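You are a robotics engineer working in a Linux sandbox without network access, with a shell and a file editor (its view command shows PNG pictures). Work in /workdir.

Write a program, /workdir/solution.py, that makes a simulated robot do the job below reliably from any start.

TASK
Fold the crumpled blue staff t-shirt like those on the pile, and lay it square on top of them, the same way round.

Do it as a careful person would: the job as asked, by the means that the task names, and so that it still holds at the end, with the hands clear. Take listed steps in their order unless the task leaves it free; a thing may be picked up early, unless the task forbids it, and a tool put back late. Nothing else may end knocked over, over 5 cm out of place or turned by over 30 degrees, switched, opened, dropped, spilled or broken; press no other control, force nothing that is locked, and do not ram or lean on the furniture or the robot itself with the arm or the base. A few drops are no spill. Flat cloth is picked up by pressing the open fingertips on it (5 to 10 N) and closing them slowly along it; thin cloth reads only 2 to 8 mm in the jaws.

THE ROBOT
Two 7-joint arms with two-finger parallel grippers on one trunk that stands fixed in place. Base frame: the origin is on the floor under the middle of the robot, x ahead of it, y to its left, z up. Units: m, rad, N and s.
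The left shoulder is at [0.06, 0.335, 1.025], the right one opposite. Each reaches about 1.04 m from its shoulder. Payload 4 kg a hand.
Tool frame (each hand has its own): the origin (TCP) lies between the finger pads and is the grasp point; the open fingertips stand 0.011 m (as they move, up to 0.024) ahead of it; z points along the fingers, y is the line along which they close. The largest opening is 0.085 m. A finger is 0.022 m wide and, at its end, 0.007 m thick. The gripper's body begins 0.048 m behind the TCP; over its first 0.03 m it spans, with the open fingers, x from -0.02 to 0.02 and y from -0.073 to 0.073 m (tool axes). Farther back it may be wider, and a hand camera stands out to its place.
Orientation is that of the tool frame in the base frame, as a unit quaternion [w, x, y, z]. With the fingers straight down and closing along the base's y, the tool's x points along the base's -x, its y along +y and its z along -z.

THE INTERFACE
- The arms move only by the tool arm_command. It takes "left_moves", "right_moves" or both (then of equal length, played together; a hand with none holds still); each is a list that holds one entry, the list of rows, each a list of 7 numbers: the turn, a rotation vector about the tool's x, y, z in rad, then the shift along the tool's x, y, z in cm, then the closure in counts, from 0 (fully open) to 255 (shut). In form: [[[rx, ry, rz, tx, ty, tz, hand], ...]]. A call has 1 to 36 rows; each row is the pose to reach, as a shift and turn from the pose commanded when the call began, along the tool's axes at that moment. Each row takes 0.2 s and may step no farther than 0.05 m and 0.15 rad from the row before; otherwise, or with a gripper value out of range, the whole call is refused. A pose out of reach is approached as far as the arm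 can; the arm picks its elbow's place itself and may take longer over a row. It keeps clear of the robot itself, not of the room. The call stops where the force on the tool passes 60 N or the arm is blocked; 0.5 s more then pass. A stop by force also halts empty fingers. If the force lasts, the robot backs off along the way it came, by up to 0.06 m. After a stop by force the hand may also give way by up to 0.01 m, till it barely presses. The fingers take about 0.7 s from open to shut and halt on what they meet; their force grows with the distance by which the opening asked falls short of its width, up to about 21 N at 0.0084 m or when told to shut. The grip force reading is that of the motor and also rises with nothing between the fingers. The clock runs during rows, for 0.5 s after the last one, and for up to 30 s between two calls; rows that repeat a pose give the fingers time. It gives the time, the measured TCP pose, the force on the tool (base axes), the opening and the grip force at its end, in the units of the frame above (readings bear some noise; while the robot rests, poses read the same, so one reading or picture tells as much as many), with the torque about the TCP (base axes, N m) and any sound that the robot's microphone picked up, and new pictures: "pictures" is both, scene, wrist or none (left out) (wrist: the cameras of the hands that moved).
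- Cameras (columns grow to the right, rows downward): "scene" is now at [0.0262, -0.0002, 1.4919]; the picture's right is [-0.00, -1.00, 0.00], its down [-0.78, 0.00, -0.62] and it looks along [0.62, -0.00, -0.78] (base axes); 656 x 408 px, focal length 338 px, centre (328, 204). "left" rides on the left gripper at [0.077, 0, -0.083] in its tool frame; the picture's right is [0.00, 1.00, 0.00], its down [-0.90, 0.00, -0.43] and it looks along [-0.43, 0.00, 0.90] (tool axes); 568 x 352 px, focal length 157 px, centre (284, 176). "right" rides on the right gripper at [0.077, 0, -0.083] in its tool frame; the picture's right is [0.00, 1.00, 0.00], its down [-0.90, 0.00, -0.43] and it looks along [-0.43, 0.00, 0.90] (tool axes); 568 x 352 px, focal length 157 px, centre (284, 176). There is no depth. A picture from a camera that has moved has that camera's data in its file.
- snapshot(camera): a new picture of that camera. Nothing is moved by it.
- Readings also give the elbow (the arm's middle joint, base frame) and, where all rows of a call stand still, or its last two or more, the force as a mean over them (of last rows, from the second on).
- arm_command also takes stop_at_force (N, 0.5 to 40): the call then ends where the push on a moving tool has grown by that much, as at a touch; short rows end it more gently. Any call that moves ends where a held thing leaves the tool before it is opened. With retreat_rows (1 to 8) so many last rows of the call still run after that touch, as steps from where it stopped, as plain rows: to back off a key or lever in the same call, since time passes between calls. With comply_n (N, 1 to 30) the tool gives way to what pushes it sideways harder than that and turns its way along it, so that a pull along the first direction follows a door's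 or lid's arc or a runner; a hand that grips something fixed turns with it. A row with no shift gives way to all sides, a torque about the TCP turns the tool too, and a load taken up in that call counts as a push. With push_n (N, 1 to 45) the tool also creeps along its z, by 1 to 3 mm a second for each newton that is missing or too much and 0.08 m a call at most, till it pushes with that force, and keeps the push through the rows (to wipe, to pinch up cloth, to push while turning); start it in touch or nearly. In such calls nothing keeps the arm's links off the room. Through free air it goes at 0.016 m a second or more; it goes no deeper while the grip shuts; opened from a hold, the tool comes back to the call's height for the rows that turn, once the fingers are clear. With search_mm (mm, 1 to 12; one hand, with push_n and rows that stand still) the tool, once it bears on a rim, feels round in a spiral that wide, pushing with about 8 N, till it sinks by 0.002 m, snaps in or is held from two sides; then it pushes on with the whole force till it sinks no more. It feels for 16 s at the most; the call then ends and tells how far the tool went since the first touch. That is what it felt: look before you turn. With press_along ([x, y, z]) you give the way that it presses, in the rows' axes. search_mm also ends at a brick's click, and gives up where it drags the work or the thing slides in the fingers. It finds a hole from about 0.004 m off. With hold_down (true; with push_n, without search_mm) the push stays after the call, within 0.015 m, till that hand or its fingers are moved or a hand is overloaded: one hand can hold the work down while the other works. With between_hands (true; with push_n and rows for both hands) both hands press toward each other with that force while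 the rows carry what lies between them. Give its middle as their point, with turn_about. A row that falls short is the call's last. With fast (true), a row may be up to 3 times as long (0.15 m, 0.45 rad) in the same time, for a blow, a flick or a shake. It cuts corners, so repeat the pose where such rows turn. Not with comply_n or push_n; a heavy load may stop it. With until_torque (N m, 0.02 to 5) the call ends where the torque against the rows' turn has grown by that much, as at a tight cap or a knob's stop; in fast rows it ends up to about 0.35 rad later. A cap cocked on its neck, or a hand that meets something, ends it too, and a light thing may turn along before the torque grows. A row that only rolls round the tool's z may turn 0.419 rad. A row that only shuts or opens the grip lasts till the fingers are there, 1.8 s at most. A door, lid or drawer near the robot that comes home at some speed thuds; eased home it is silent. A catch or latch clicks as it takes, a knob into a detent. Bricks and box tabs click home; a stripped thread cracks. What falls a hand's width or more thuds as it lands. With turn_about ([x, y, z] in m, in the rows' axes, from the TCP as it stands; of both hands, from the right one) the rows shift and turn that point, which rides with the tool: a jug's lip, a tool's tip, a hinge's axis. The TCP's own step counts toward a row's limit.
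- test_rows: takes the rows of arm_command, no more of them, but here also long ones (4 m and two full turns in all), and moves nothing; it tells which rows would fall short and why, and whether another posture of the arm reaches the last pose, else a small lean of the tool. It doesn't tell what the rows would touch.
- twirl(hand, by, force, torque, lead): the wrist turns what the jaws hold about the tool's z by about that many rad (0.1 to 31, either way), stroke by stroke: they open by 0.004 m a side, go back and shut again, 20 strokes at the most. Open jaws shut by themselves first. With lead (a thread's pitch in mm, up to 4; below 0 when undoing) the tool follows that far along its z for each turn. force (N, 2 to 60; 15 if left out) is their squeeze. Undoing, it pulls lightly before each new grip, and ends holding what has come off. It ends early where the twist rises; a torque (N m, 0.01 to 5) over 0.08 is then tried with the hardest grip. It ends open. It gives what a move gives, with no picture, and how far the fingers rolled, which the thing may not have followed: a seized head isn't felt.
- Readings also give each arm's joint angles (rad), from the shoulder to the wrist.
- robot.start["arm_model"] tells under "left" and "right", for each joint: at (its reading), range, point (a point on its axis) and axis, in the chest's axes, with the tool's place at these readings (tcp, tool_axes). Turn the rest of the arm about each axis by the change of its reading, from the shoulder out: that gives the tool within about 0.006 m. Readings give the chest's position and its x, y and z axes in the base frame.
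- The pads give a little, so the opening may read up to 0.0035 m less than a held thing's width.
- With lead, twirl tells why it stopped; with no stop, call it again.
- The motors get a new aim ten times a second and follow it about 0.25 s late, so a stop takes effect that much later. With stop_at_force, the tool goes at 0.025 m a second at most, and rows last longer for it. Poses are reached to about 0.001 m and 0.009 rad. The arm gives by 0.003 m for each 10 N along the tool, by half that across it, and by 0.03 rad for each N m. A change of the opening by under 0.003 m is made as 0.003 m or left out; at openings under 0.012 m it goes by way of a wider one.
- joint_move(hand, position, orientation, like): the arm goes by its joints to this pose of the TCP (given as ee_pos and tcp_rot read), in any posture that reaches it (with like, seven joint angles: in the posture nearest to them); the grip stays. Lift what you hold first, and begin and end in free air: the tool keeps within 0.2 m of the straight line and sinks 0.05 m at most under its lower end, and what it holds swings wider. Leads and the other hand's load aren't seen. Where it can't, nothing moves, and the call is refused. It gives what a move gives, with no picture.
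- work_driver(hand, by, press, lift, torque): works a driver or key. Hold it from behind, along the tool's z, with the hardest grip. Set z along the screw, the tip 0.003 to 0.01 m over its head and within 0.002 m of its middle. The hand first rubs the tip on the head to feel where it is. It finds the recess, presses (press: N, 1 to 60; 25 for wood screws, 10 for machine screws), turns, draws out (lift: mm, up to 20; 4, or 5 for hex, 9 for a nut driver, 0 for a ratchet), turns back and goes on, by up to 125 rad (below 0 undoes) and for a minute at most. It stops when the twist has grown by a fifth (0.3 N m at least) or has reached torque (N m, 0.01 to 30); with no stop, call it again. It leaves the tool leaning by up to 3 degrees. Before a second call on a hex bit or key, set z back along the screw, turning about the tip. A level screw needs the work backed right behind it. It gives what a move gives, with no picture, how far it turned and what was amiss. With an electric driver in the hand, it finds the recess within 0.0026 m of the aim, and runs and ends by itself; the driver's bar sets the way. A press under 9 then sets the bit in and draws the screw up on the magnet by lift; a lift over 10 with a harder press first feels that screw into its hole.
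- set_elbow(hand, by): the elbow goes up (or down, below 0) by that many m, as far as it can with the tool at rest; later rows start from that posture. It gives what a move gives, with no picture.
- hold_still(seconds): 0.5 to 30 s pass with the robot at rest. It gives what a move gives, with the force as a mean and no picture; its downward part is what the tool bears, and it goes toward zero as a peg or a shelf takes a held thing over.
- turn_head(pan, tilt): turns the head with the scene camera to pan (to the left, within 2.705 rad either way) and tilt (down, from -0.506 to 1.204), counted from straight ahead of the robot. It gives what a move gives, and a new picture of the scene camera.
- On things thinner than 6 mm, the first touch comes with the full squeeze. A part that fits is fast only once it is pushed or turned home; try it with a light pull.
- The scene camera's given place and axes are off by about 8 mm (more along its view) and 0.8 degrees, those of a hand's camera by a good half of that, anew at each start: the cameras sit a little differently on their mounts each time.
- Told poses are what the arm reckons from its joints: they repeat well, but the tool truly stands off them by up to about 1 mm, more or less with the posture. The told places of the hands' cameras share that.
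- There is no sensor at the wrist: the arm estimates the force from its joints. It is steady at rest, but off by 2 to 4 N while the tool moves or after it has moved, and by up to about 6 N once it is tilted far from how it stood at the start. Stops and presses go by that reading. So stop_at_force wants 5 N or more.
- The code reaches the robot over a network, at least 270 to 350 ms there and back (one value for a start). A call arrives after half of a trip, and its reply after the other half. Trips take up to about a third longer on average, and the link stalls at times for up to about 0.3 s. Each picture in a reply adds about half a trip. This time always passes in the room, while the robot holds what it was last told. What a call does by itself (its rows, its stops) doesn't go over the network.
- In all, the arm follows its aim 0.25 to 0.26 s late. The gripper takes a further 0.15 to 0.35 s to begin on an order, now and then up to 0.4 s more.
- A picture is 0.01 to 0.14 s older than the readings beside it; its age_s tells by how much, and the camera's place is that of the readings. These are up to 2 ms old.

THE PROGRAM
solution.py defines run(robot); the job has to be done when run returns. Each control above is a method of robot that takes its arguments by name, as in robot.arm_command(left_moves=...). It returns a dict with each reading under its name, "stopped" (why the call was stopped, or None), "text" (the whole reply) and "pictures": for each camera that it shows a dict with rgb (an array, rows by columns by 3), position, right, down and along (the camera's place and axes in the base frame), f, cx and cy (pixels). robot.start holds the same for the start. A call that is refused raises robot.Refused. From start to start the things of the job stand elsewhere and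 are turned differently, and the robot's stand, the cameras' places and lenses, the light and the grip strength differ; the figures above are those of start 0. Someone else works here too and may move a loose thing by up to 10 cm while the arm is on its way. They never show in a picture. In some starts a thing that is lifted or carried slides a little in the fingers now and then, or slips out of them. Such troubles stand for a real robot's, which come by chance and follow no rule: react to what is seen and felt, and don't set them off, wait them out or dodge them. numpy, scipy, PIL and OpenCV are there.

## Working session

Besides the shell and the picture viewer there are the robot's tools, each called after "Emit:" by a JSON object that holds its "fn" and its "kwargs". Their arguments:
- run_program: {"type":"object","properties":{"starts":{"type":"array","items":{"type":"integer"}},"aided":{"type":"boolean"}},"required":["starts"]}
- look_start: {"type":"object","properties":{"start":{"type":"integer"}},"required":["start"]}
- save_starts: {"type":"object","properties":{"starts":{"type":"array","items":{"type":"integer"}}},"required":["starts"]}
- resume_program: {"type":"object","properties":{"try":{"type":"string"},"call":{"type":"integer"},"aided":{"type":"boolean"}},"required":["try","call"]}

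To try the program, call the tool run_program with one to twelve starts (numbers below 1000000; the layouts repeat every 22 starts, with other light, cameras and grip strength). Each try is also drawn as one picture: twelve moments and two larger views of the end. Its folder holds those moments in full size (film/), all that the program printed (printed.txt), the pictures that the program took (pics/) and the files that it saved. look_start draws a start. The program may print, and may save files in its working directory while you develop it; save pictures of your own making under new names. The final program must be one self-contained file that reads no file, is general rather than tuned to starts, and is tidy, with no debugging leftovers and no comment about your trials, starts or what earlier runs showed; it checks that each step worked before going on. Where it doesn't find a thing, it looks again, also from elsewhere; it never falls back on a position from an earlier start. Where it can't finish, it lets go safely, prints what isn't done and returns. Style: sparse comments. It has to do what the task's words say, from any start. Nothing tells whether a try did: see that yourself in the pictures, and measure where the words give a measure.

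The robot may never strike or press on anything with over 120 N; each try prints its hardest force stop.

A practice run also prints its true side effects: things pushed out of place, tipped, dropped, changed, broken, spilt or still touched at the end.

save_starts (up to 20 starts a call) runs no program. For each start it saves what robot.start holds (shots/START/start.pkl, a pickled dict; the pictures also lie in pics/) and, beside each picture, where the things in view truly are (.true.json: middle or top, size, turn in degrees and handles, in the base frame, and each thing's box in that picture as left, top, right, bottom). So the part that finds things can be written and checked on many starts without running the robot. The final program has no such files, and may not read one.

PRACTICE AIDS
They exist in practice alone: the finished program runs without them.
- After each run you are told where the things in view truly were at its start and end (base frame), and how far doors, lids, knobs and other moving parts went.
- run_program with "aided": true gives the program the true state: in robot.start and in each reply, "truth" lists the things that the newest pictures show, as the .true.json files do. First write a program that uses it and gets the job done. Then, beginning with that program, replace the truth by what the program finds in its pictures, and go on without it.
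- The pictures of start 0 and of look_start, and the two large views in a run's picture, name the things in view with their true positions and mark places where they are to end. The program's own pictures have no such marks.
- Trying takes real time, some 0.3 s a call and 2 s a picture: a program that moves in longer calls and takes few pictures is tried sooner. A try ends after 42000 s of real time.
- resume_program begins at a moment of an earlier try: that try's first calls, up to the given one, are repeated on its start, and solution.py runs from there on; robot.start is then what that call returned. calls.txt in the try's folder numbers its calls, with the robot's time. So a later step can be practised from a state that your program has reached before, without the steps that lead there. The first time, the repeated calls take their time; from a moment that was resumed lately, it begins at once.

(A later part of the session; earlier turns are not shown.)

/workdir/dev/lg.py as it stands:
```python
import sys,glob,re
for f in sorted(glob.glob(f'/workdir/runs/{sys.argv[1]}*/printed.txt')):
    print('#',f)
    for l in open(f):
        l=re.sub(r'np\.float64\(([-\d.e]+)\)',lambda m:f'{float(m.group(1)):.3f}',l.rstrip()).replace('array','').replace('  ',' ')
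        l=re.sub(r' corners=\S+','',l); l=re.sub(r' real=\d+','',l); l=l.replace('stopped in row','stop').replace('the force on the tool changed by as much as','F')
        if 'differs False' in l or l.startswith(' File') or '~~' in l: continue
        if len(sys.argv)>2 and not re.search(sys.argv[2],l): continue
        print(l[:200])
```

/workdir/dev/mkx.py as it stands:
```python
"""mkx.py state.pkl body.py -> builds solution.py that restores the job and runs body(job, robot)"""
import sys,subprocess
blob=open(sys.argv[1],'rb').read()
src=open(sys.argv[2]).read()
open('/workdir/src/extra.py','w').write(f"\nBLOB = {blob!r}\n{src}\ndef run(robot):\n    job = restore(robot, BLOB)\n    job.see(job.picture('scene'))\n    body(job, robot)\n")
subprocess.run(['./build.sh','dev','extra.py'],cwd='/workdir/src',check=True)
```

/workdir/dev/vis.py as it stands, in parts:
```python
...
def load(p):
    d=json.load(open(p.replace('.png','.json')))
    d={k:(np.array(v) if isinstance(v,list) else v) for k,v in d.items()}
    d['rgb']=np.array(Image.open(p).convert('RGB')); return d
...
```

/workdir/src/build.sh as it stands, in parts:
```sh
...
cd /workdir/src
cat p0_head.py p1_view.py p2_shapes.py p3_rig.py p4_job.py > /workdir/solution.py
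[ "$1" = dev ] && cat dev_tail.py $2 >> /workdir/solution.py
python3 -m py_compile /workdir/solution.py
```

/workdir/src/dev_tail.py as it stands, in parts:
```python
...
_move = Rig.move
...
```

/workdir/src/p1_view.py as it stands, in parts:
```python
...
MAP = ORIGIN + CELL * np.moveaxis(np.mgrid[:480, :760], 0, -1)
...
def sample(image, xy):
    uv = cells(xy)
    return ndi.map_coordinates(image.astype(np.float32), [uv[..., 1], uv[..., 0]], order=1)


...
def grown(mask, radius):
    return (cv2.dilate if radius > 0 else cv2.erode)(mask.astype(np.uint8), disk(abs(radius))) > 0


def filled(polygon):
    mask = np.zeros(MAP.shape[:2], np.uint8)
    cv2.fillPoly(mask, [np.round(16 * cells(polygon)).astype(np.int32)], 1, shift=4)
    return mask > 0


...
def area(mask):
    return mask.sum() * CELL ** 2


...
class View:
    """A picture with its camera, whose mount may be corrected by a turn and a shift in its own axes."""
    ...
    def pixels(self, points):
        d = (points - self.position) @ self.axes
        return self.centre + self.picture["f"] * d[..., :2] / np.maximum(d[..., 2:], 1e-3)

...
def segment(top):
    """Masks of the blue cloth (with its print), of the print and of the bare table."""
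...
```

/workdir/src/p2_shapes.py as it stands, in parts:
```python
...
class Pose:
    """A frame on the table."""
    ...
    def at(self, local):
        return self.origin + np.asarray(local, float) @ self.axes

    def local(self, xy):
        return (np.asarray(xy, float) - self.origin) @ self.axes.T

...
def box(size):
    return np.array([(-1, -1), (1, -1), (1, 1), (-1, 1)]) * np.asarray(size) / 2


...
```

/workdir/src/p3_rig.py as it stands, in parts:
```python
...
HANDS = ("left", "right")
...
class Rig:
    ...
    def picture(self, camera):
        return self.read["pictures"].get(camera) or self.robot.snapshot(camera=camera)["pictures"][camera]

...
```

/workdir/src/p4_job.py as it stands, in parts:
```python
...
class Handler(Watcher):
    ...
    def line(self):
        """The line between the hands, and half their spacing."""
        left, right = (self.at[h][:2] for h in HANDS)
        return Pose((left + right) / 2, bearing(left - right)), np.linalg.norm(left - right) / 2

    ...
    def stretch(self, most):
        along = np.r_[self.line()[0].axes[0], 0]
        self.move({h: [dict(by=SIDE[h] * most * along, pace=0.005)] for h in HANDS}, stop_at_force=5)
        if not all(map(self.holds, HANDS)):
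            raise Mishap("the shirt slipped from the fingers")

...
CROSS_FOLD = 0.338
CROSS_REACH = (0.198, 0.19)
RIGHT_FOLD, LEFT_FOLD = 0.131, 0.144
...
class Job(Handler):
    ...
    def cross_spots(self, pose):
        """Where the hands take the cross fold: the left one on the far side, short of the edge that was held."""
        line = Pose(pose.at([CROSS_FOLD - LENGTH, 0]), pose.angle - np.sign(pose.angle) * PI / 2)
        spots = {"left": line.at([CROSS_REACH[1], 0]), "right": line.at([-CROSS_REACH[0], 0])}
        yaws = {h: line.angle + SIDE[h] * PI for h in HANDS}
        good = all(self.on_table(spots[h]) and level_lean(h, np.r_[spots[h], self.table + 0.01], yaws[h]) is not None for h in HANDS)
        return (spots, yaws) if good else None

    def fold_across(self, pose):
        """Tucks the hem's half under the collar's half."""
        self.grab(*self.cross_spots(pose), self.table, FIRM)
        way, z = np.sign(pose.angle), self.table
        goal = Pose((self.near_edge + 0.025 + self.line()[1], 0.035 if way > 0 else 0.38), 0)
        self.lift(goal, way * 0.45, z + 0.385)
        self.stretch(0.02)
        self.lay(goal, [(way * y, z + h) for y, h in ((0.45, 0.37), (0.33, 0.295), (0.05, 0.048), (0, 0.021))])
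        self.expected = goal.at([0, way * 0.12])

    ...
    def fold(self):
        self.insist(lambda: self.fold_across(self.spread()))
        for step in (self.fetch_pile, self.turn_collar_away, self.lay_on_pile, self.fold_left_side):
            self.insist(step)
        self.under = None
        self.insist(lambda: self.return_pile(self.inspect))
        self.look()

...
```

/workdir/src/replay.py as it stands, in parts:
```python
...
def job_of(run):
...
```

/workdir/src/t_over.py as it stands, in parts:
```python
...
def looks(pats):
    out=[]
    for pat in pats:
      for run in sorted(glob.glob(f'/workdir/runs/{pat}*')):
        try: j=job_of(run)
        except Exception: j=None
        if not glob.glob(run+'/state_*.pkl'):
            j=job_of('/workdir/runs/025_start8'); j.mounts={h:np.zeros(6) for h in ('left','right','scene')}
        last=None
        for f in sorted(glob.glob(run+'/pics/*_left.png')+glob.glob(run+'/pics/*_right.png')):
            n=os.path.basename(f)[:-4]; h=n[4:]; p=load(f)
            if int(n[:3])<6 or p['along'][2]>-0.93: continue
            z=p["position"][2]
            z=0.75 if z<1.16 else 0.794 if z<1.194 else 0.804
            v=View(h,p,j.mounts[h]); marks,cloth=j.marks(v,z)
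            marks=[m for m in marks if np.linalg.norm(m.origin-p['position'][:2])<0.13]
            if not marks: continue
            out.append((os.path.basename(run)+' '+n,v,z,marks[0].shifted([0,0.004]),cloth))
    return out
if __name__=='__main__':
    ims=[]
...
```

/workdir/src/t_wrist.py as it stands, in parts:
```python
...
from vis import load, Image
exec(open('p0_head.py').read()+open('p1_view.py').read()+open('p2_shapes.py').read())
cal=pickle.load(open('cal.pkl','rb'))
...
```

View /workdir/pics/t.png

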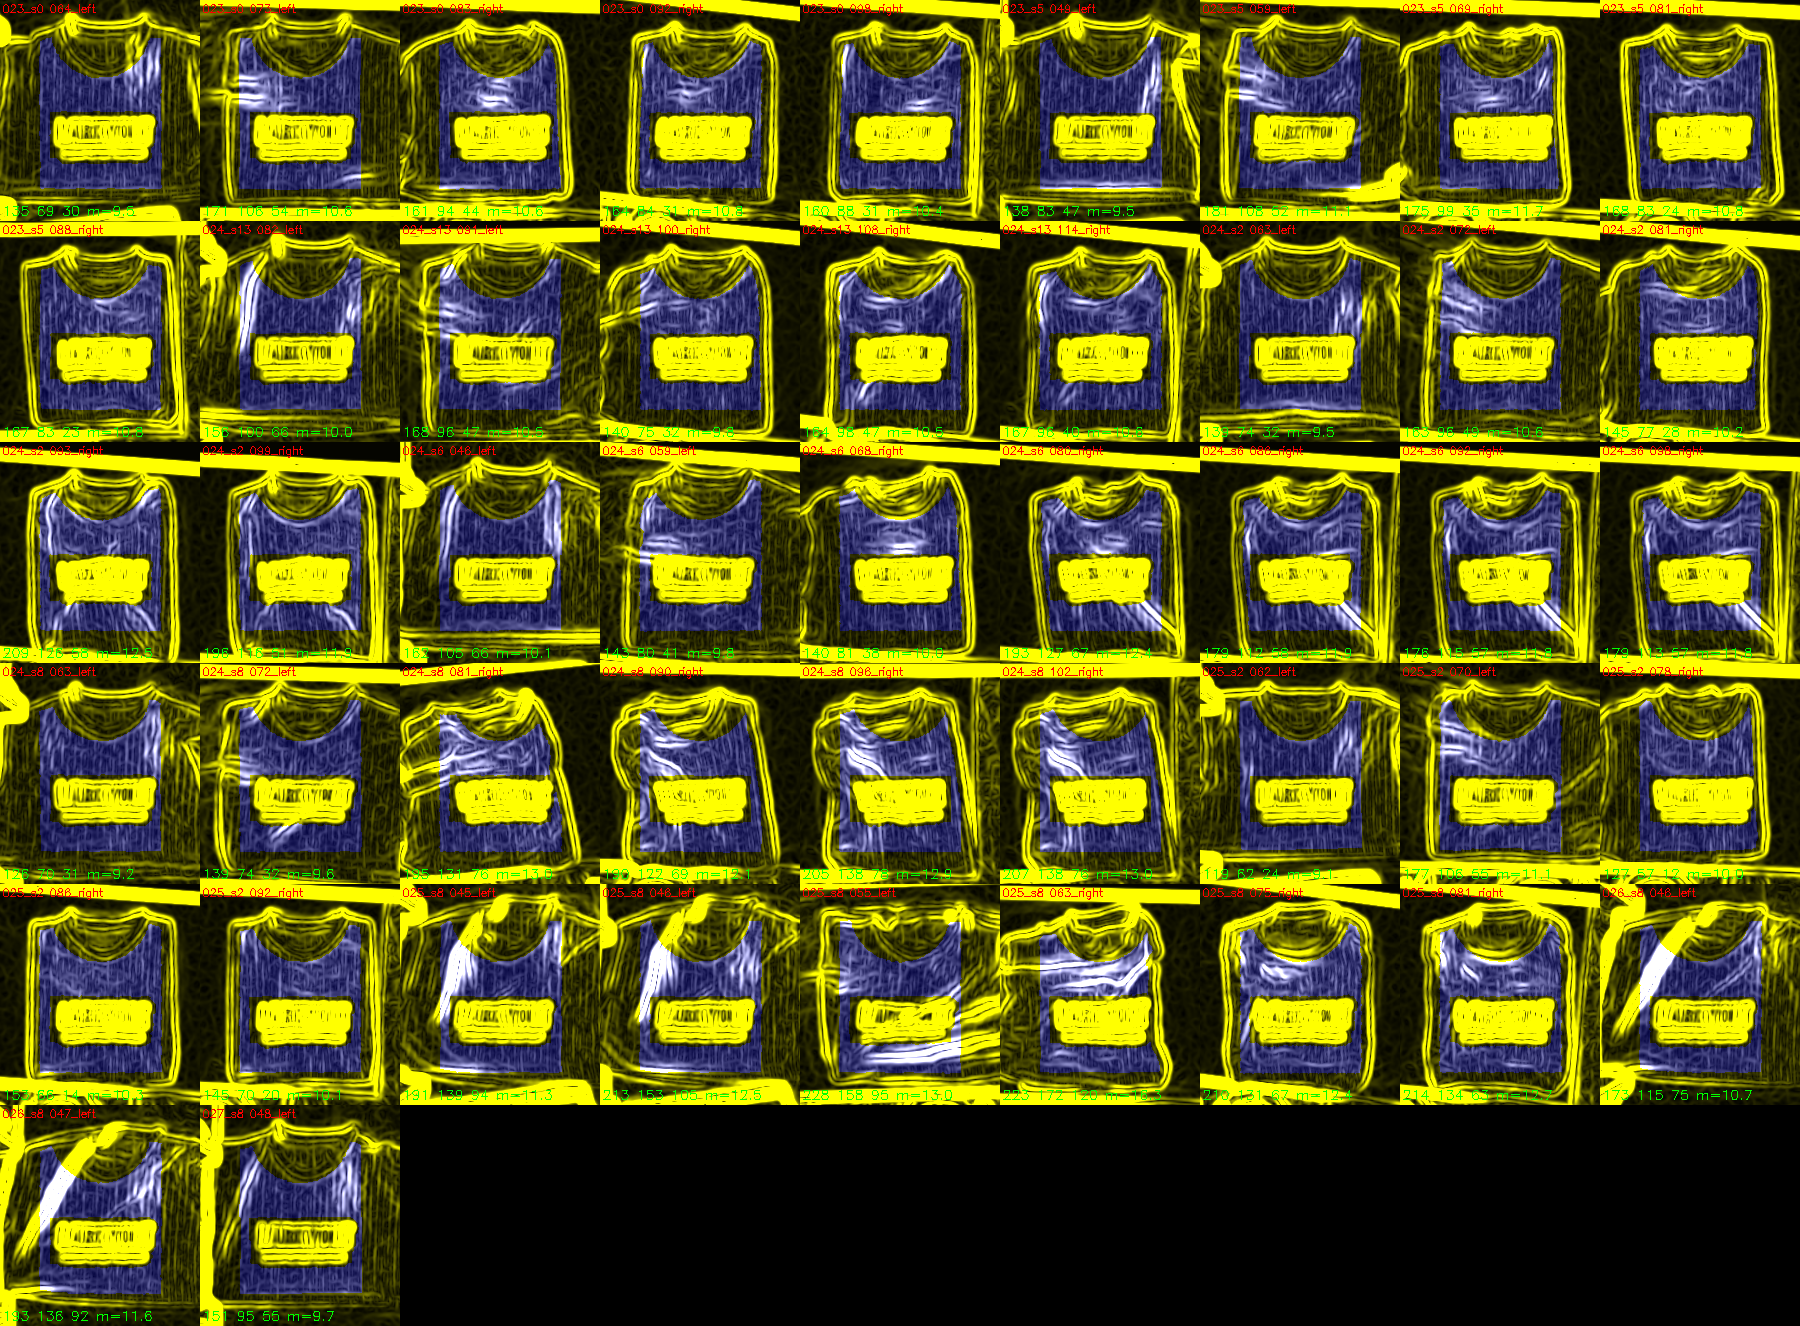

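```bash
cd /workdir/src; cat > t_crease.py <<'EOF'
from t_over import *
def ridges(top, s=2.0):
    shade=np.log(top[...,2]+10)
    a,b,c=(ndi.gaussian_filter(shade,s,order=o) for o in ((2,0),(0,2),(1,1)))
    return (abs(a+b)/2+np.hypot((a-b)/2,c))*s*s
def scene_before(name):
    r,n=name.split(); run='/workdir/runs/'+r
    f=[f for f in sorted(glob.glob(run+'/pics/*_scene.png')) if int(os.path.basename(f)[:3])<int(n[:3])][-1]
    j=job_of(run); return View('scene',load(f),j.mounts['scene'])
if __name__=='__main__':
  ims=[]; seen=set()
  for name,v,z,mark,cloth in looks(sys.argv[2:]):
    if not glob.glob('/workdir/runs/'+name.split()[0]+'/state*'): continue
    g=np.stack(np.meshgrid(np.arange(0.27,-0.17,-0.002),np.arange(0.2,-0.2,-0.002),indexing='ij'),-1)
    sv=scene_before(name); key=sv.picture['rgb'].sum()
    if key in seen: continue
    seen.add(key)
    top=sv.top(z); r=ridges(top); cloth,white,_=segment(top)
    zone=filled(mark.at(box((0.30,0.24))+[0.045,0]))&~grown(white,0.017)&grown(cloth,-0.017)&~filled(mark.at(box((0.09,0.2))))
    zone&=np.linalg.norm(mark.local(MAP)-[0.215,0],axis=2)>0.1
    im=sample(r,mark.at(g))*255/0.05; zz=sample(zone,mark.at(g))>0.5
    im=np.dstack([im,im,im*zz+60*zz]).clip(0,255).astype(np.uint8)
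    if os.environ.get('RAW'): im=np.dstack([sample(top[...,c],mark.at(g)) for c in range(3)]).clip(0,255).astype(np.uint8)
    im=np.ascontiguousarray(im); cv2.putText(im,name.replace('start','s'),(2,12),0,0.36,(255,0,0),1)
    txt=f"{1e4*area(zone&(r>0.016)):.0f} {1e4*area(zone&(r>0.022)):.0f} {1e4*area(zone&(r>0.03)):.0f} m={1000*np.median(r[zone]):.1f}"
    cv2.putText(im,txt,(2,215),0,0.45,(0,255,0),1); ims.append(im); print(name,round(v.position[2],3),txt)
  c=int(sys.argv[1])
  while len(ims)%c: ims.append(ims[0]*0)
  Image.fromarray(np.vstack([np.hstack(ims[i:i+c]) for i in range(0,len(ims),c)])).save('/workdir/pics/t.png')
EOF
python3 t_crease.py 9 023 024 025 026 027
```

```text
023_start0 064_left 1.15 12 2 0 m=5.8
023_start0 073_left 1.145 19 5 0 m=6.3
023_start0 083_right 1.185 6 0 0 m=5.9
023_start0 092_right 1.194 17 4 0 m=6.6
023_start0 098_right 1.193 23 6 0 m=6.4
023_start5 049_left 1.145 50 28 15 m=8.3
023_start5 059_left 1.145 39 9 1 m=8.7
023_start5 069_right 1.183 30 7 1 m=8.7
023_start5 081_right 1.192 34 9 2 m=8.3
023_start5 088_right 1.193 37 11 3 m=8.2
024_start13 082_left 1.15 31 15 5 m=6.4
024_start13 091_left 1.149 17 7 3 m=6.8
024_start13 100_right 1.184 14 3 1 m=6.5
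024_start13 108_right 1.195 39 20 7 m=6.9
024_start13 114_right 1.195 35 13 4 m=7.0
024_start2 063_left 1.154 23 10 2 m=6.1
024_start2 072_left 1.152 10 1 0 m=6.2
024_start2 081_right 1.173 2 0 0 m=6.1
024_start2 093_right 1.183 75 41 19 m=8.2
024_start2 099_right 1.182 58 34 20 m=8.1
024_start6 046_left 1.149 24 7 0 m=6.4
024_start6 059_left 1.144 25 13 8 m=6.6
024_start6 068_right 1.182 4 0 0 m=6.2
024_start6 080_right 1.191 33 16 4 m=7.4
024_start6 086_right 1.19 40 21 11 m=7.7
024_start6 092_right 1.19 42 22 11 m=7.4
024_start6 098_right 1.189 37 20 11 m=7.5
024_start8 063_left 1.146 19 7 1 m=7.1
024_start8 072_left 1.151 23 7 1 m=7.3
024_start8 081_right 1.18 80 44 22 m=9.9
024_start8 090_right 1.189 63 30 12 m=8.5
024_start8 096_right 1.188 62 25 6 m=9.0
024_start8 102_right 1.189 57 23 6 m=8.8
025_start2 062_left 1.151 10 2 0 m=5.9
025_start2 070_left 1.152 21 6 2 m=7.0
025_start2 078_right 1.178 14 7 6 m=6.4
025_start2 086_right 1.188 18 4 1 m=6.3
025_start2 092_right 1.184 16 4 2 m=6.1
025_start8 045_left 1.147 59 29 15 m=8.4
025_start8 055_left 1.147 61 24 8 m=8.7
025_start8 063_right 1.181 75 38 19 m=10.1
025_start8 075_right 1.19 35 12 4 m=8.5
025_start8 081_right 1.189 30 4 0 m=8.4
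026_start8 046_left 1.146 62 30 13 m=8.4
027_start8 048_left 1.149 33 14 3 m=7.4
```

View /workdir/pics/t.png

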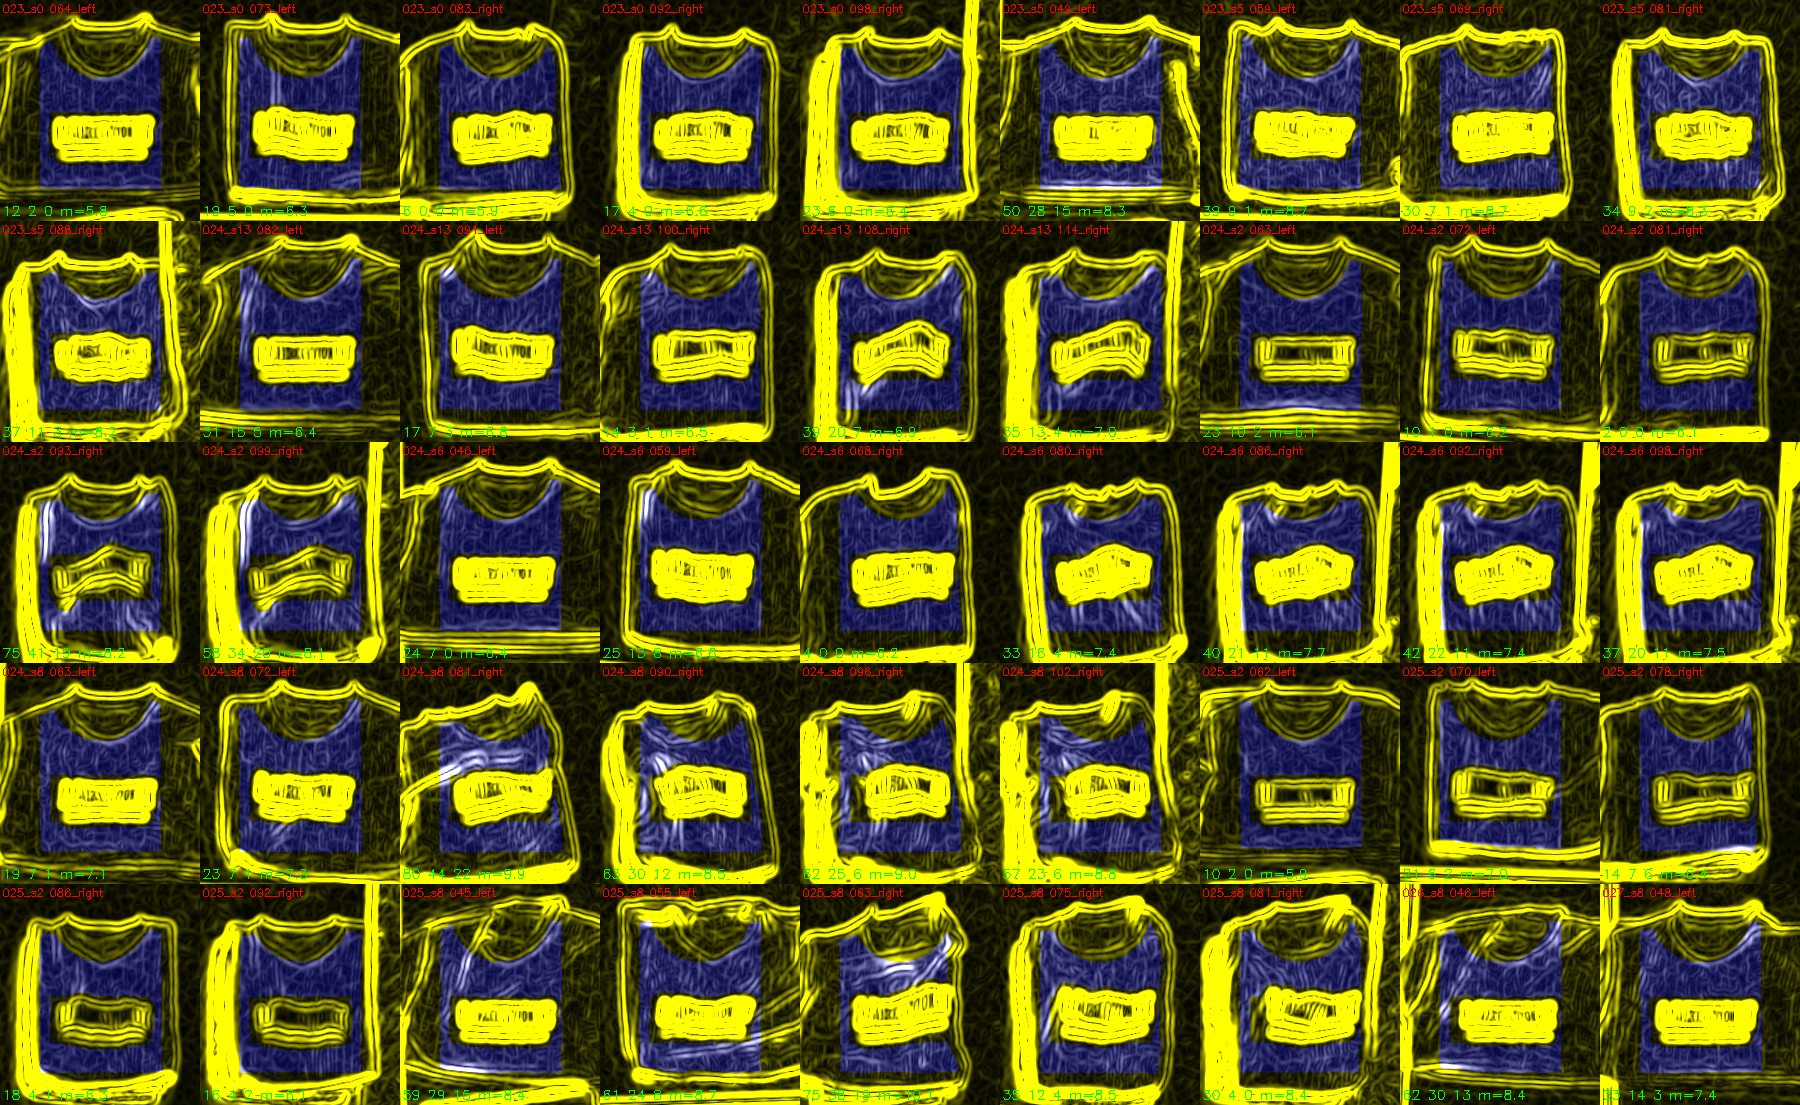

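```bash
cd /workdir/src; cat > t_stereo.py <<'EOF'
from t_over import *
import time
def sweep(views, mark, zs, s=3.5, res=0.002):
    g=mark.at(np.stack(np.meshgrid(np.arange(0.27,-0.17,-res),np.arange(0.2,-0.2,-res),indexing='ij'),-1))
    greys=[np.log(v.picture['rgb'].astype(np.float32).sum(2)+30) for v in views]
    sc=[]
    G=lambda a,s:cv2.GaussianBlur(a,(0,0),s)
    for z in zs:
        ims=[]
        for v,gr in zip(views,greys):
            uv=v.pixels(np.dstack([g,np.full(g.shape[:2],z)])).astype(np.float32)
            a=cv2.remap(gr,uv[...,0],uv[...,1],cv2.INTER_CUBIC); a=G(a,0.6)-G(a,3); ims.append(a/np.sqrt(G(a*a,s)+1e-6))
        sc.append(np.mean([G(a*b,s) for a,b in itertools.combinations(ims,2)],0))
    sc=np.array(sc); return zs[sc.argmax(0)],sc.max(0)
if __name__=='__main__':
  L=looks(['025_start8','026']); d={n:(v,z,m) for n,v,z,m,c in L}; ims=[]
  for a,b in (('025_start8 045_left','025_start8 046_left'),('026_start8 046_left','026_start8 047_left')):
    for s in (3.5,6):
        zs=np.arange(0.735,0.80,0.002); h,q=sweep([d[a][0],d[b][0]],d[b][2],zs,s)
        ims+= [cv2.applyColorMap(((h-0.735)/0.065*255).astype(np.uint8),cv2.COLORMAP_TURBO)[...,::-1],np.dstack([(q*255).clip(0,255).astype(np.uint8)]*3)]
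  Image.fromarray(cv2.resize(np.vstack([np.hstack(ims[:4]),np.hstack(ims[4:])]),None,fx=1.5,fy=1.5)).save('/workdir/pics/t.png')
EOF
python3 t_stereo.py
```

```text
(no output)
```

View /workdir/pics/t.png

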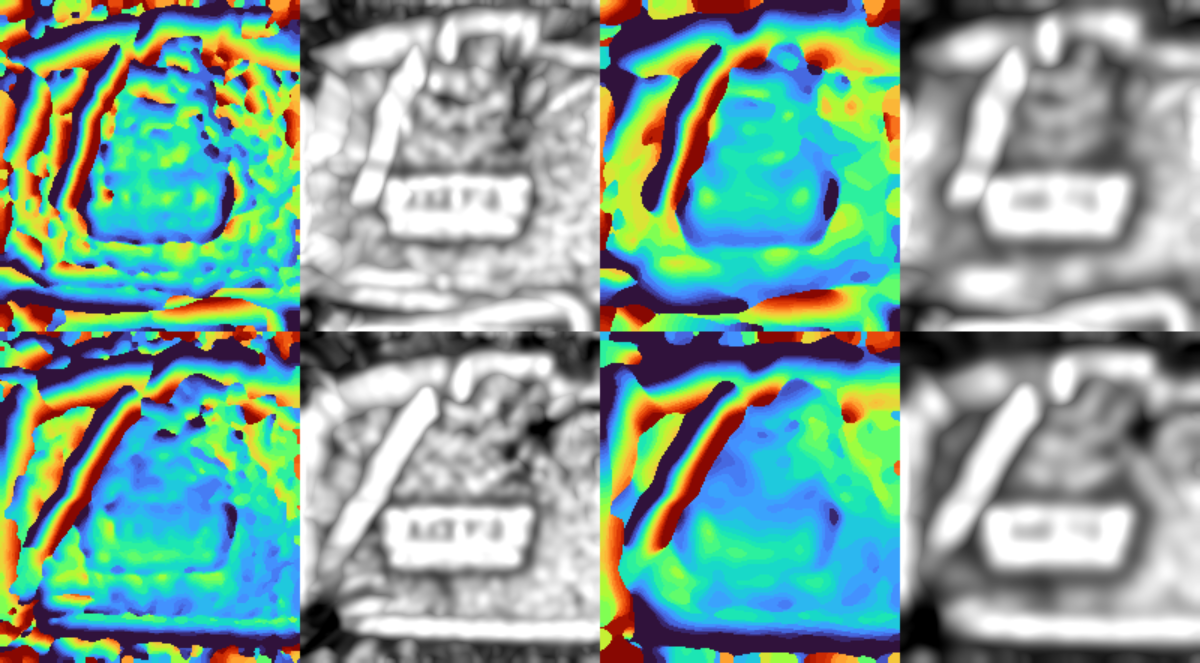

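```bash
cd /workdir/src; python3 - <<'EOF'
s=open('t_stereo.py').read()
s=s.replace("a=G(a,0.6)-G(a,3); ims.append(a/np.sqrt(G(a*a,s)+1e-6))","a=G(a,0.6)-G(a,2); ims.append(np.tanh(a/0.03))")
s=s.replace("G(a*b,s) for","G(a*b,s)/np.sqrt(G(a*a,s)*G(b*b,s)+1e-9) for")
open('t_stereo.py','w').write(s)
EOF
python3 t_stereo.py
```

```text
(no output)
```

View /workdir/pics/t.png

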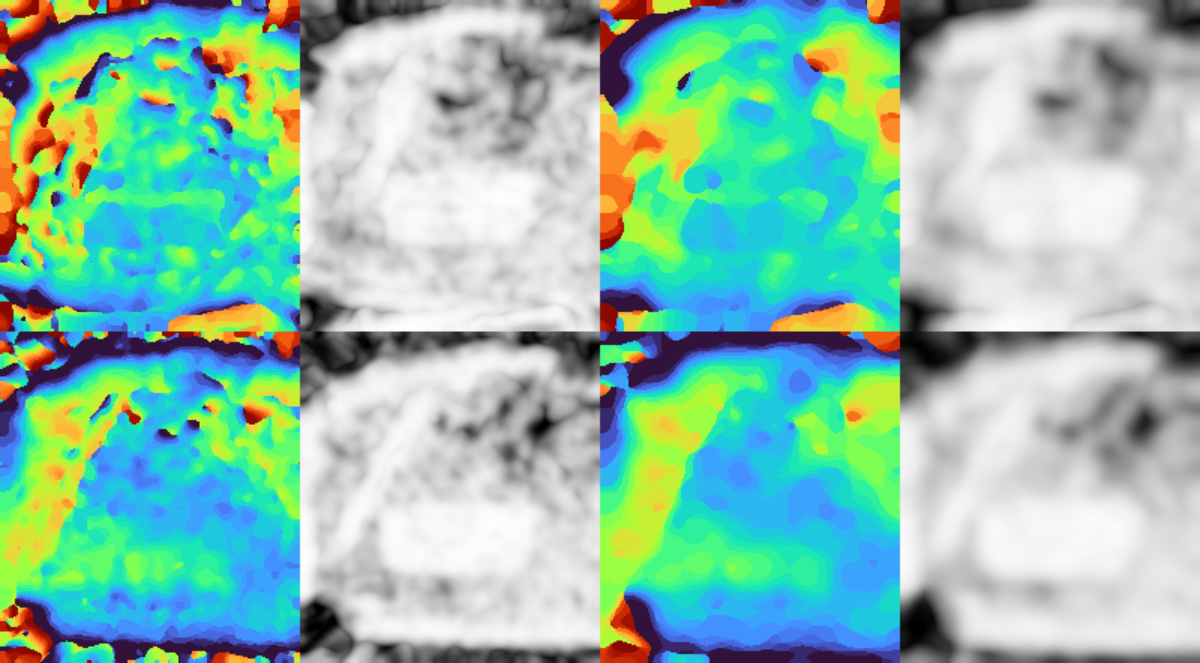

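```bash
cd /workdir/src; python3 - <<'EOF'
s=open('p1_view.py').read()
s+='''

def relief(views, spots, levels):
    """For a grid of places, the levels at which the knit looks most alike in several views."""
    def blur(image, width):
        return cv2.GaussianBlur(image, (0, 0), width)
    greys, scores = [np.log(v.picture["rgb"].astype(np.float32).sum(2) + 30) for v in views], []
    for z in levels:
        knits = []
        for v, grey in zip(views, greys):
            uv = v.pixels(np.dstack([spots, np.full(spots.shape[:2], z)])).astype(np.float32)
            top = cv2.remap(grey, uv[..., 0], uv[..., 1], cv2.INTER_CUBIC)
            knit = np.tanh((blur(top, 0.6) - blur(top, 2)) / 0.03)
            knits.append((knit, np.sqrt(blur(knit ** 2, 3.5) + 1e-9)))
        scores.append(sum(blur(a * b, 3.5) / (p * q) for (a, p), (b, q) in itertools.combinations(knits, 2)))
    return ndi.median_filter(levels[np.argmax(scores, axis=0)], 7)
'''
open('p1_view.py','w').write(s)
s=open('p4_job.py').read()
s=s.replace("CROSS_REACH = (0.198, 0.19)","CROSS_REACH = (0.218, 0.195)")
s=s.replace('''        spots = {"left": line.at([CROSS_REACH[1], 0]), "right": line.at([-CROSS_REACH[0], 0])}
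''','''        near = np.clip(line.origin[0] - self.near_edge - 0.03, CROSS_REACH[0] - 0.015, CROSS_REACH[0])
        spots = {"left": line.at([CROSS_REACH[1], 0]), "right": line.at([-near, 0])}
''')
s=s.replace('''        """Tucks the hem's half under the collar's half."""''','''        """Tucks the hem's half under the collar's half; the near sleeve, hanging off the table, draws its side flat."""''')
s=s.replace("goal = Pose((self.near_edge + 0.025 + self.line()[1], 0.035","goal = Pose((self.near_edge - 0.012 + self.line()[1], 0.035")
s=s.replace("        self.stretch(0.02)\n","        self.stretch(0.006)\n")
open('p4_job.py','w').write(s)
s=open('dev_tail.py').read()
s+='''
_mark = Job.mark
def _mark2(self, z, near):
    r = _mark(self, z, near)
    h = HANDS[int(near[1] < 0)]; c = self.at[h][:2].copy() + 0.03 * r[0].axes[0]
    for off in ((0.02, 0.075), (0.085, -0.02), (-0.035, -0.06)):
        _move(self, {h: [dict(xy=c + off), {}]}, 'wrist')
    return r
Job.mark = _mark2
'''
open('dev_tail.py','w').write(s)
EOF
cd ..; cat > dev/x1.py <<'EOF'
def body(job, robot):
    job.fold()
EOF
python3 dev/mkx.py runs/025_start8/state_94.8.pkl dev/x1.py
```

```text
(no output)
```

Emit:
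{"fn": "resume_program", "kwargs": {"try": "025_start8", "call": 23, "aided": true}}

```text
start 8: the program ran to its end; ended at 326 s after 63 calls; force stops 0; side effects: none; picture: runs/028_start8/film.png
truly, at the start (base frame, m): blue staff t-shirt middle [0.645, -0.013, 0.761], its own corners (two of the hem, then the upper outer ends) [[0.56, -0.115, 0.742], [0.564, -0.148, 0.742], [0.524, 0.089, 0.742], [0.606, 0.212, 0.747]], the middle of its top edge [0.737, 0.15, 0.745], 27% lying open
truly, at the end (base frame, m): blue staff t-shirt middle [0.696, -0.553, 0.792], its own corners (two of the hem, then the upper outer ends) [[0.831, -0.479, 0.781], [0.825, -0.567, 0.782], [0.73, -0.508, 0.78], [0.754, -0.575, 0.8]], the middle of its top edge [0.886, -0.544, 0.781], 30% lying open; folded blue t-shirt middle [0.719, -0.552, 0.769], turned -87.0 degrees; folded blue t-shirt middle [0.723, -0.554, 0.749], turned -89.0 degrees
 -0.] g=6.0
[lay] t=270.6 real=1287  | l [ 0.541 -0.077  0.806] e=1/4 F=[1. 0. 0.] g=4.4 | r [ 0.789 -0.055  0.807] e=1/7 F=[-0.  0.  0.] g=6.5
[look] t=277.1 real=1325  | l [0.479 0.62  1.051] e=1/7 F=[-0.  0. -1.] g=41.7 | r [ 0.422 -0.68   1.051] e=2/6 F=[ 1. -0.  1.] g=42.3
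      corners=[[0.862,-0.305,0.78],[0.832,-0.029,0.796],[0.515,-0.063,0.796],[0.531,-0.345,0.8]] top_z=0.823 own_corners=[[0.812,-0.119,0.781],[0.808,-0.207,0.782],[0.712,-0.149,0.78],[0.737,-0.216,0.8]] lies_open=0.3 neck=[0.869,-0.183,0.781]
[mark] t=281.6 real=1328  | r [ 0.594 -0.186  1.085] e=1/6 F=[ 2. -0.  1.] g=84.8
  == mark (array([ 0.651, -0.188]), np.float64(6.0)) 
  == inspect None ((array([0.048, 0.001]), np.float64(-0.9)), (array([ 0.698, -0.181]), np.float64(5.2)))
[slide_pile] t=291.4 real=1334  | r [0.681 0.008 0.859] e=3/5 F=[1. 1. 2.] g=84.8
  == differs False 
[slide_pile] t=293.4 real=1335  | r [0.684 0.008 0.768] e=2/4 F=[0. 0. 2.] g=84.8
[slide_pile] t=294.9 real=1336  | r [0.684 0.008 0.743] e=4/10 F=[0. 1. 7.] g=85.2
[slide_pile] t=300.0 real=1391  | r [ 0.704 -0.407  0.738] e=2/5 F=[1. 4. 5.] g=85.7
[look] t=304.5 real=1413  | l [0.479 0.62  1.051] e=1/7 F=[ 0.  1. -0.] g=41.7 | r [ 0.422 -0.682  1.049] e=3/7 F=[ 0. -2.  2.] g=84.8
      corners=[[0.878,-0.665,0.78],[0.851,-0.388,0.794],[0.535,-0.418,0.796],[0.546,-0.701,0.8]] top_z=0.823 own_corners=[[0.831,-0.479,0.781],[0.825,-0.567,0.782],[0.73,-0.508,0.78],[0.754,-0.575,0.8]] lies_open=0.3 neck=[0.886,-0.544,0.781]
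      pile [0.719, -0.552, 0.769] -87.0
      pile [0.723, -0.554, 0.749] -89.0
[mark] t=309.2 real=1416  | r [ 0.604 -0.555  1.084] e=1/6 F=[ 2. -1.  1.] g=84.8
  == mark (array([ 0.669, -0.544]), np.float64(5.3)) 
  == inspect None ((array([0.048, 0.001]), np.float64(-0.9)), (array([ 0.716, -0.538]), np.float64(4.4)))
[look] t=318.2 real=1422  | l [0.479 0.62  1.051] e=1/7 F=[1. 2. 0.] g=41.7 | r [ 0.419 -0.681  1.05 ] e=1/7 F=[ 1. -1.  0.] g=84.8
      corners=[[0.878,-0.665,0.78],[0.851,-0.388,0.794],[0.535,-0.418,0.796],[0.546,-0.701,0.8]] top_z=0.823 own_corners=[[0.831,-0.479,0.781],[0.825,-0.567,0.782],[0.73,-0.508,0.78],[0.754,-0.575,0.8]] lies_open=0.3 neck=[0.886,-0.544,0.781]
      pile [0.719, -0.552, 0.769] -87.0
      pile [0.723, -0.554, 0.749] -89.0
[closeups] t=323.1 real=1425  | r [ 0.419 -0.68   1.05 ] e=1/6 F=[ 1. -0.  1.] g=84.8 | l [ 0.716 -0.137  0.951] e=2/3 F=[ 2. -2.  1.] g=83.6
[closeups] t=326.1 real=1427  | l [ 0.717 -0.138  0.801] e=1/5 F=[ 1. -1. -1.] g=83.6
```

```bash
cd /workdir/src; cat > t_rel.py <<'EOF'
"""t_rel.py runs: overhead look and relief at each stage"""
from t_over import *
import time
def groups(pat):
    for run in sorted(glob.glob(f'/workdir/runs/{pat}*')):
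        L=looks([os.path.basename(run)]); gs=[]
        j=job_of(run)
        fs=[f for f in sorted(glob.glob(run+'/pics/*_left.png')+glob.glob(run+'/pics/*_right.png')) if int(os.path.basename(f)[:3])>5 and load(f)['along'][2]<-0.93]
        for f in fs:
            n=int(os.path.basename(f)[:3])
            if gs and n-gs[-1][-1][0]==1: gs[-1].append((n,f))
            else: gs.append([(n,f)])
        for g in gs:
            if len(g)<4: continue
            g=g[-4:]; h=g[0][1][:-4].split('_')[-1]
            views=[View(h,load(f),j.mounts[h]) for n,f in g]
            m=[l for l in L if int(l[0].split()[1][:3])==g[0][0]]
            if m: yield m[0][0],views,m[0][2],m[0][3],m[0][4],j
if __name__=='__main__':
  rows=[]
  for pat in sys.argv[1:]:
    a,b=[],[]
    for name,views,z,mark,cloth,j in groups(pat):
        g=mark.at(np.stack(np.meshgrid(np.arange(0.27,-0.17,-0.002),np.arange(0.2,-0.2,-0.002),indexing='ij'),-1))
        base=j.table if z<0.77 else j.pile_top
        t0=time.time(); H=relief(views,g,base+np.arange(-0.004,0.066,0.002))-base
        top=views[0].top(z); im=np.dstack([sample(top[...,c],g) for c in range(3)]).clip(0,255).astype(np.uint8)
        a.append(cv2.resize(im,None,fx=1.7,fy=1.7)); cv2.putText(a[-1],name.replace('start','s'),(2,12),0,0.45,(255,0,0),1)
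        c=cv2.applyColorMap((H/0.06*255).clip(0,255).astype(np.uint8),cv2.COLORMAP_TURBO)[...,::-1]*(0.35+0.65*(sample(cloth,g)>0.5))[...,None]
        b.append(cv2.resize(c.astype(np.uint8),None,fx=1.7,fy=1.7))
        zone=H[40:180,45:155]; txt=' '.join(f'{1000*q:.0f}' for q in np.percentile(zone,[5,25,50,75,95,99]))
        cv2.putText(b[-1],txt,(2,365),0,0.5,(255,255,255),1); print(name,txt,round(time.time()-t0,1))
    if a: rows+=[np.hstack(a[:5]),np.hstack(b[:5])]
  w=max(r.shape[1] for r in rows)
  Image.fromarray(np.vstack([np.pad(r,((0,0),(0,w-r.shape[1]),(0,0))) for r in rows])).save('/workdir/pics/t.png')
EOF
python3 t_rel.py 028; python3 ../dev/lg.py 028 'grab|lift|stretch|SAID|measure' | cut -c1-150
```

```text
028_start8 053_left 10 10 12 12 14 16 0.4
028_start8 066_left 10 12 16 22 28 30 0.4
028_start8 078_right 8 12 20 26 30 32 0.4
028_start8 089_right 8 18 26 32 42 44 0.4
028_start8 098_right 10 18 26 32 42 44 0.4
# /workdir/runs/028_start8/printed.txt
[grab] t=102.8 | l [0.945 0.029 0.841] e=0/6 F=[ 1. 0. -1.] g=48.5 | r [0.533 0.026 0.839] e=2/8 F=[ 1. -0. 0.] g=50.8
[grab] t=104.8 | l [0.945 0.029 0.757] e=1/3 F=[ 0. -2. -1.] g=48.5 | r [0.533 0.025 0.751] e=1/7 F=[ 1. -0. 1.] g=50.8
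[grab] t=112.8 | l [0.954 0.028 0.755] e=0/18 F=[ 0. -1. 9.] g=3.6 | r [0.533 0.026 0.751] e=0/9 F=[ 2. -1. 8.] g=7.1
   SAID right hand out of reach, approached as far as the arm can: row 13 (row 13: the arm would meet the other arm; short by 0.014 m and 0.035 rad) l
[lift] t=119.2 | l [0.897 0.485 1.125] e=1/9 F=[-0. 2. -3.] g=3.2 | r [0.465 0.484 1.125] e=1/4 F=[ 1. -0. 1.] g=3.2
[stretch] t=121.1 | l [0.903 0.485 1.125] e=0/8 F=[-2. 1. -1.] g=3.2 | r [0.461 0.484 1.125] e=2/7 F=[2. 0. 1.] g=3.2
 == measure_fold (([0.659, 0.139]), 90.900) 0.128
[grab] t=166.7 | r [0.528 0.04 0.843] e=3/7 F=[ 2. -2. 0.] g=58.5 | l [0.525 0.29 0.841] e=1/4 F=[ 2. -0. -1.] g=58.5
[grab] t=169.4 | r [0.529 0.041 0.75 ] e=1/7 F=[ 1. -1. 2.] g=58.5 | l [0.525 0.29 0.75 ] e=1/4 F=[ 1. -0. -0.] g=58.5
[grab] t=176.2 | r [0.531 0.042 0.752] e=0/7 F=[ 0. 0. 10.] g=7.7 | l [0.528 0.29 0.752] e=0/7 F=[ 1. -0. 10.] g=7.1
[lift] t=181.4 | l [ 0.795 -0.141 1.286] e=8/11 F=[-4. -0. -1.] g=6.5 | r [ 0.545 -0.143 1.283] e=8/7 F=[ 4. 1. -0.] g=7.1
 == measure_fold (([0.639, 0.224]), 3.000) 0.131
[grab] t=211.0 | l [0.547 0.088 0.84 ] e=1/6 F=[2. 1. 0.] g=60.0 | r [0.79 0.101 0.841] e=2/5 F=[1. 1. 1.] g=58.0
[grab] t=214.4 | l [0.547 0.087 0.753] e=1/5 F=[ 0. -1. -2.] g=58.0 | r [0.793 0.1  0.754] e=0/6 F=[-1. 0. 2.] g=58.5
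[grab] t=222.1 | l [0.549 0.085 0.755] e=0/14 F=[ 0. -2. 10.] g=7.1 | r [0.794 0.104 0.756] e=0/11 F=[ 0. 0. 10.] g=6.8
[lift] t=225.5 | l [0.515 0.144 1.253] e=8/7 F=[ 4. 0. -2.] g=6.5 | r [0.771 0.159 1.251] e=10/12 F=[-3. 0. -0.] g=6.5
[grab] t=253.1 | l [ 0.552 -0.09  0.879] e=1/1 F=[-0. 1. 0.] g=57.6 | r [ 0.796 -0.077 0.88 ] e=1/10 F=[2. 0. 1.] g=57.1
[grab] t=255.0 | l [ 0.551 -0.09  0.792] e=0/1 F=[2. 0. 0.] g=57.6 | r [ 0.796 -0.077 0.79 ] e=2/9 F=[1. 0. 1.] g=57.6
[grab] t=262.6 | l [ 0.554 -0.095 0.794] e=0/17 F=[ 0. -3. 10.] g=6.5 | r [ 0.797 -0.079 0.793] e=0/11 F=[ 2. -2. 10.] g=7.1
[lift] t=265.6 | l [ 0.557 -0.286 1.014] e=12/4 F=[ 2. 1. -0.] g=4.4 | r [ 0.809 -0.267 1.015] e=10/10 F=[-0. 1. 0.] g=6.0
```

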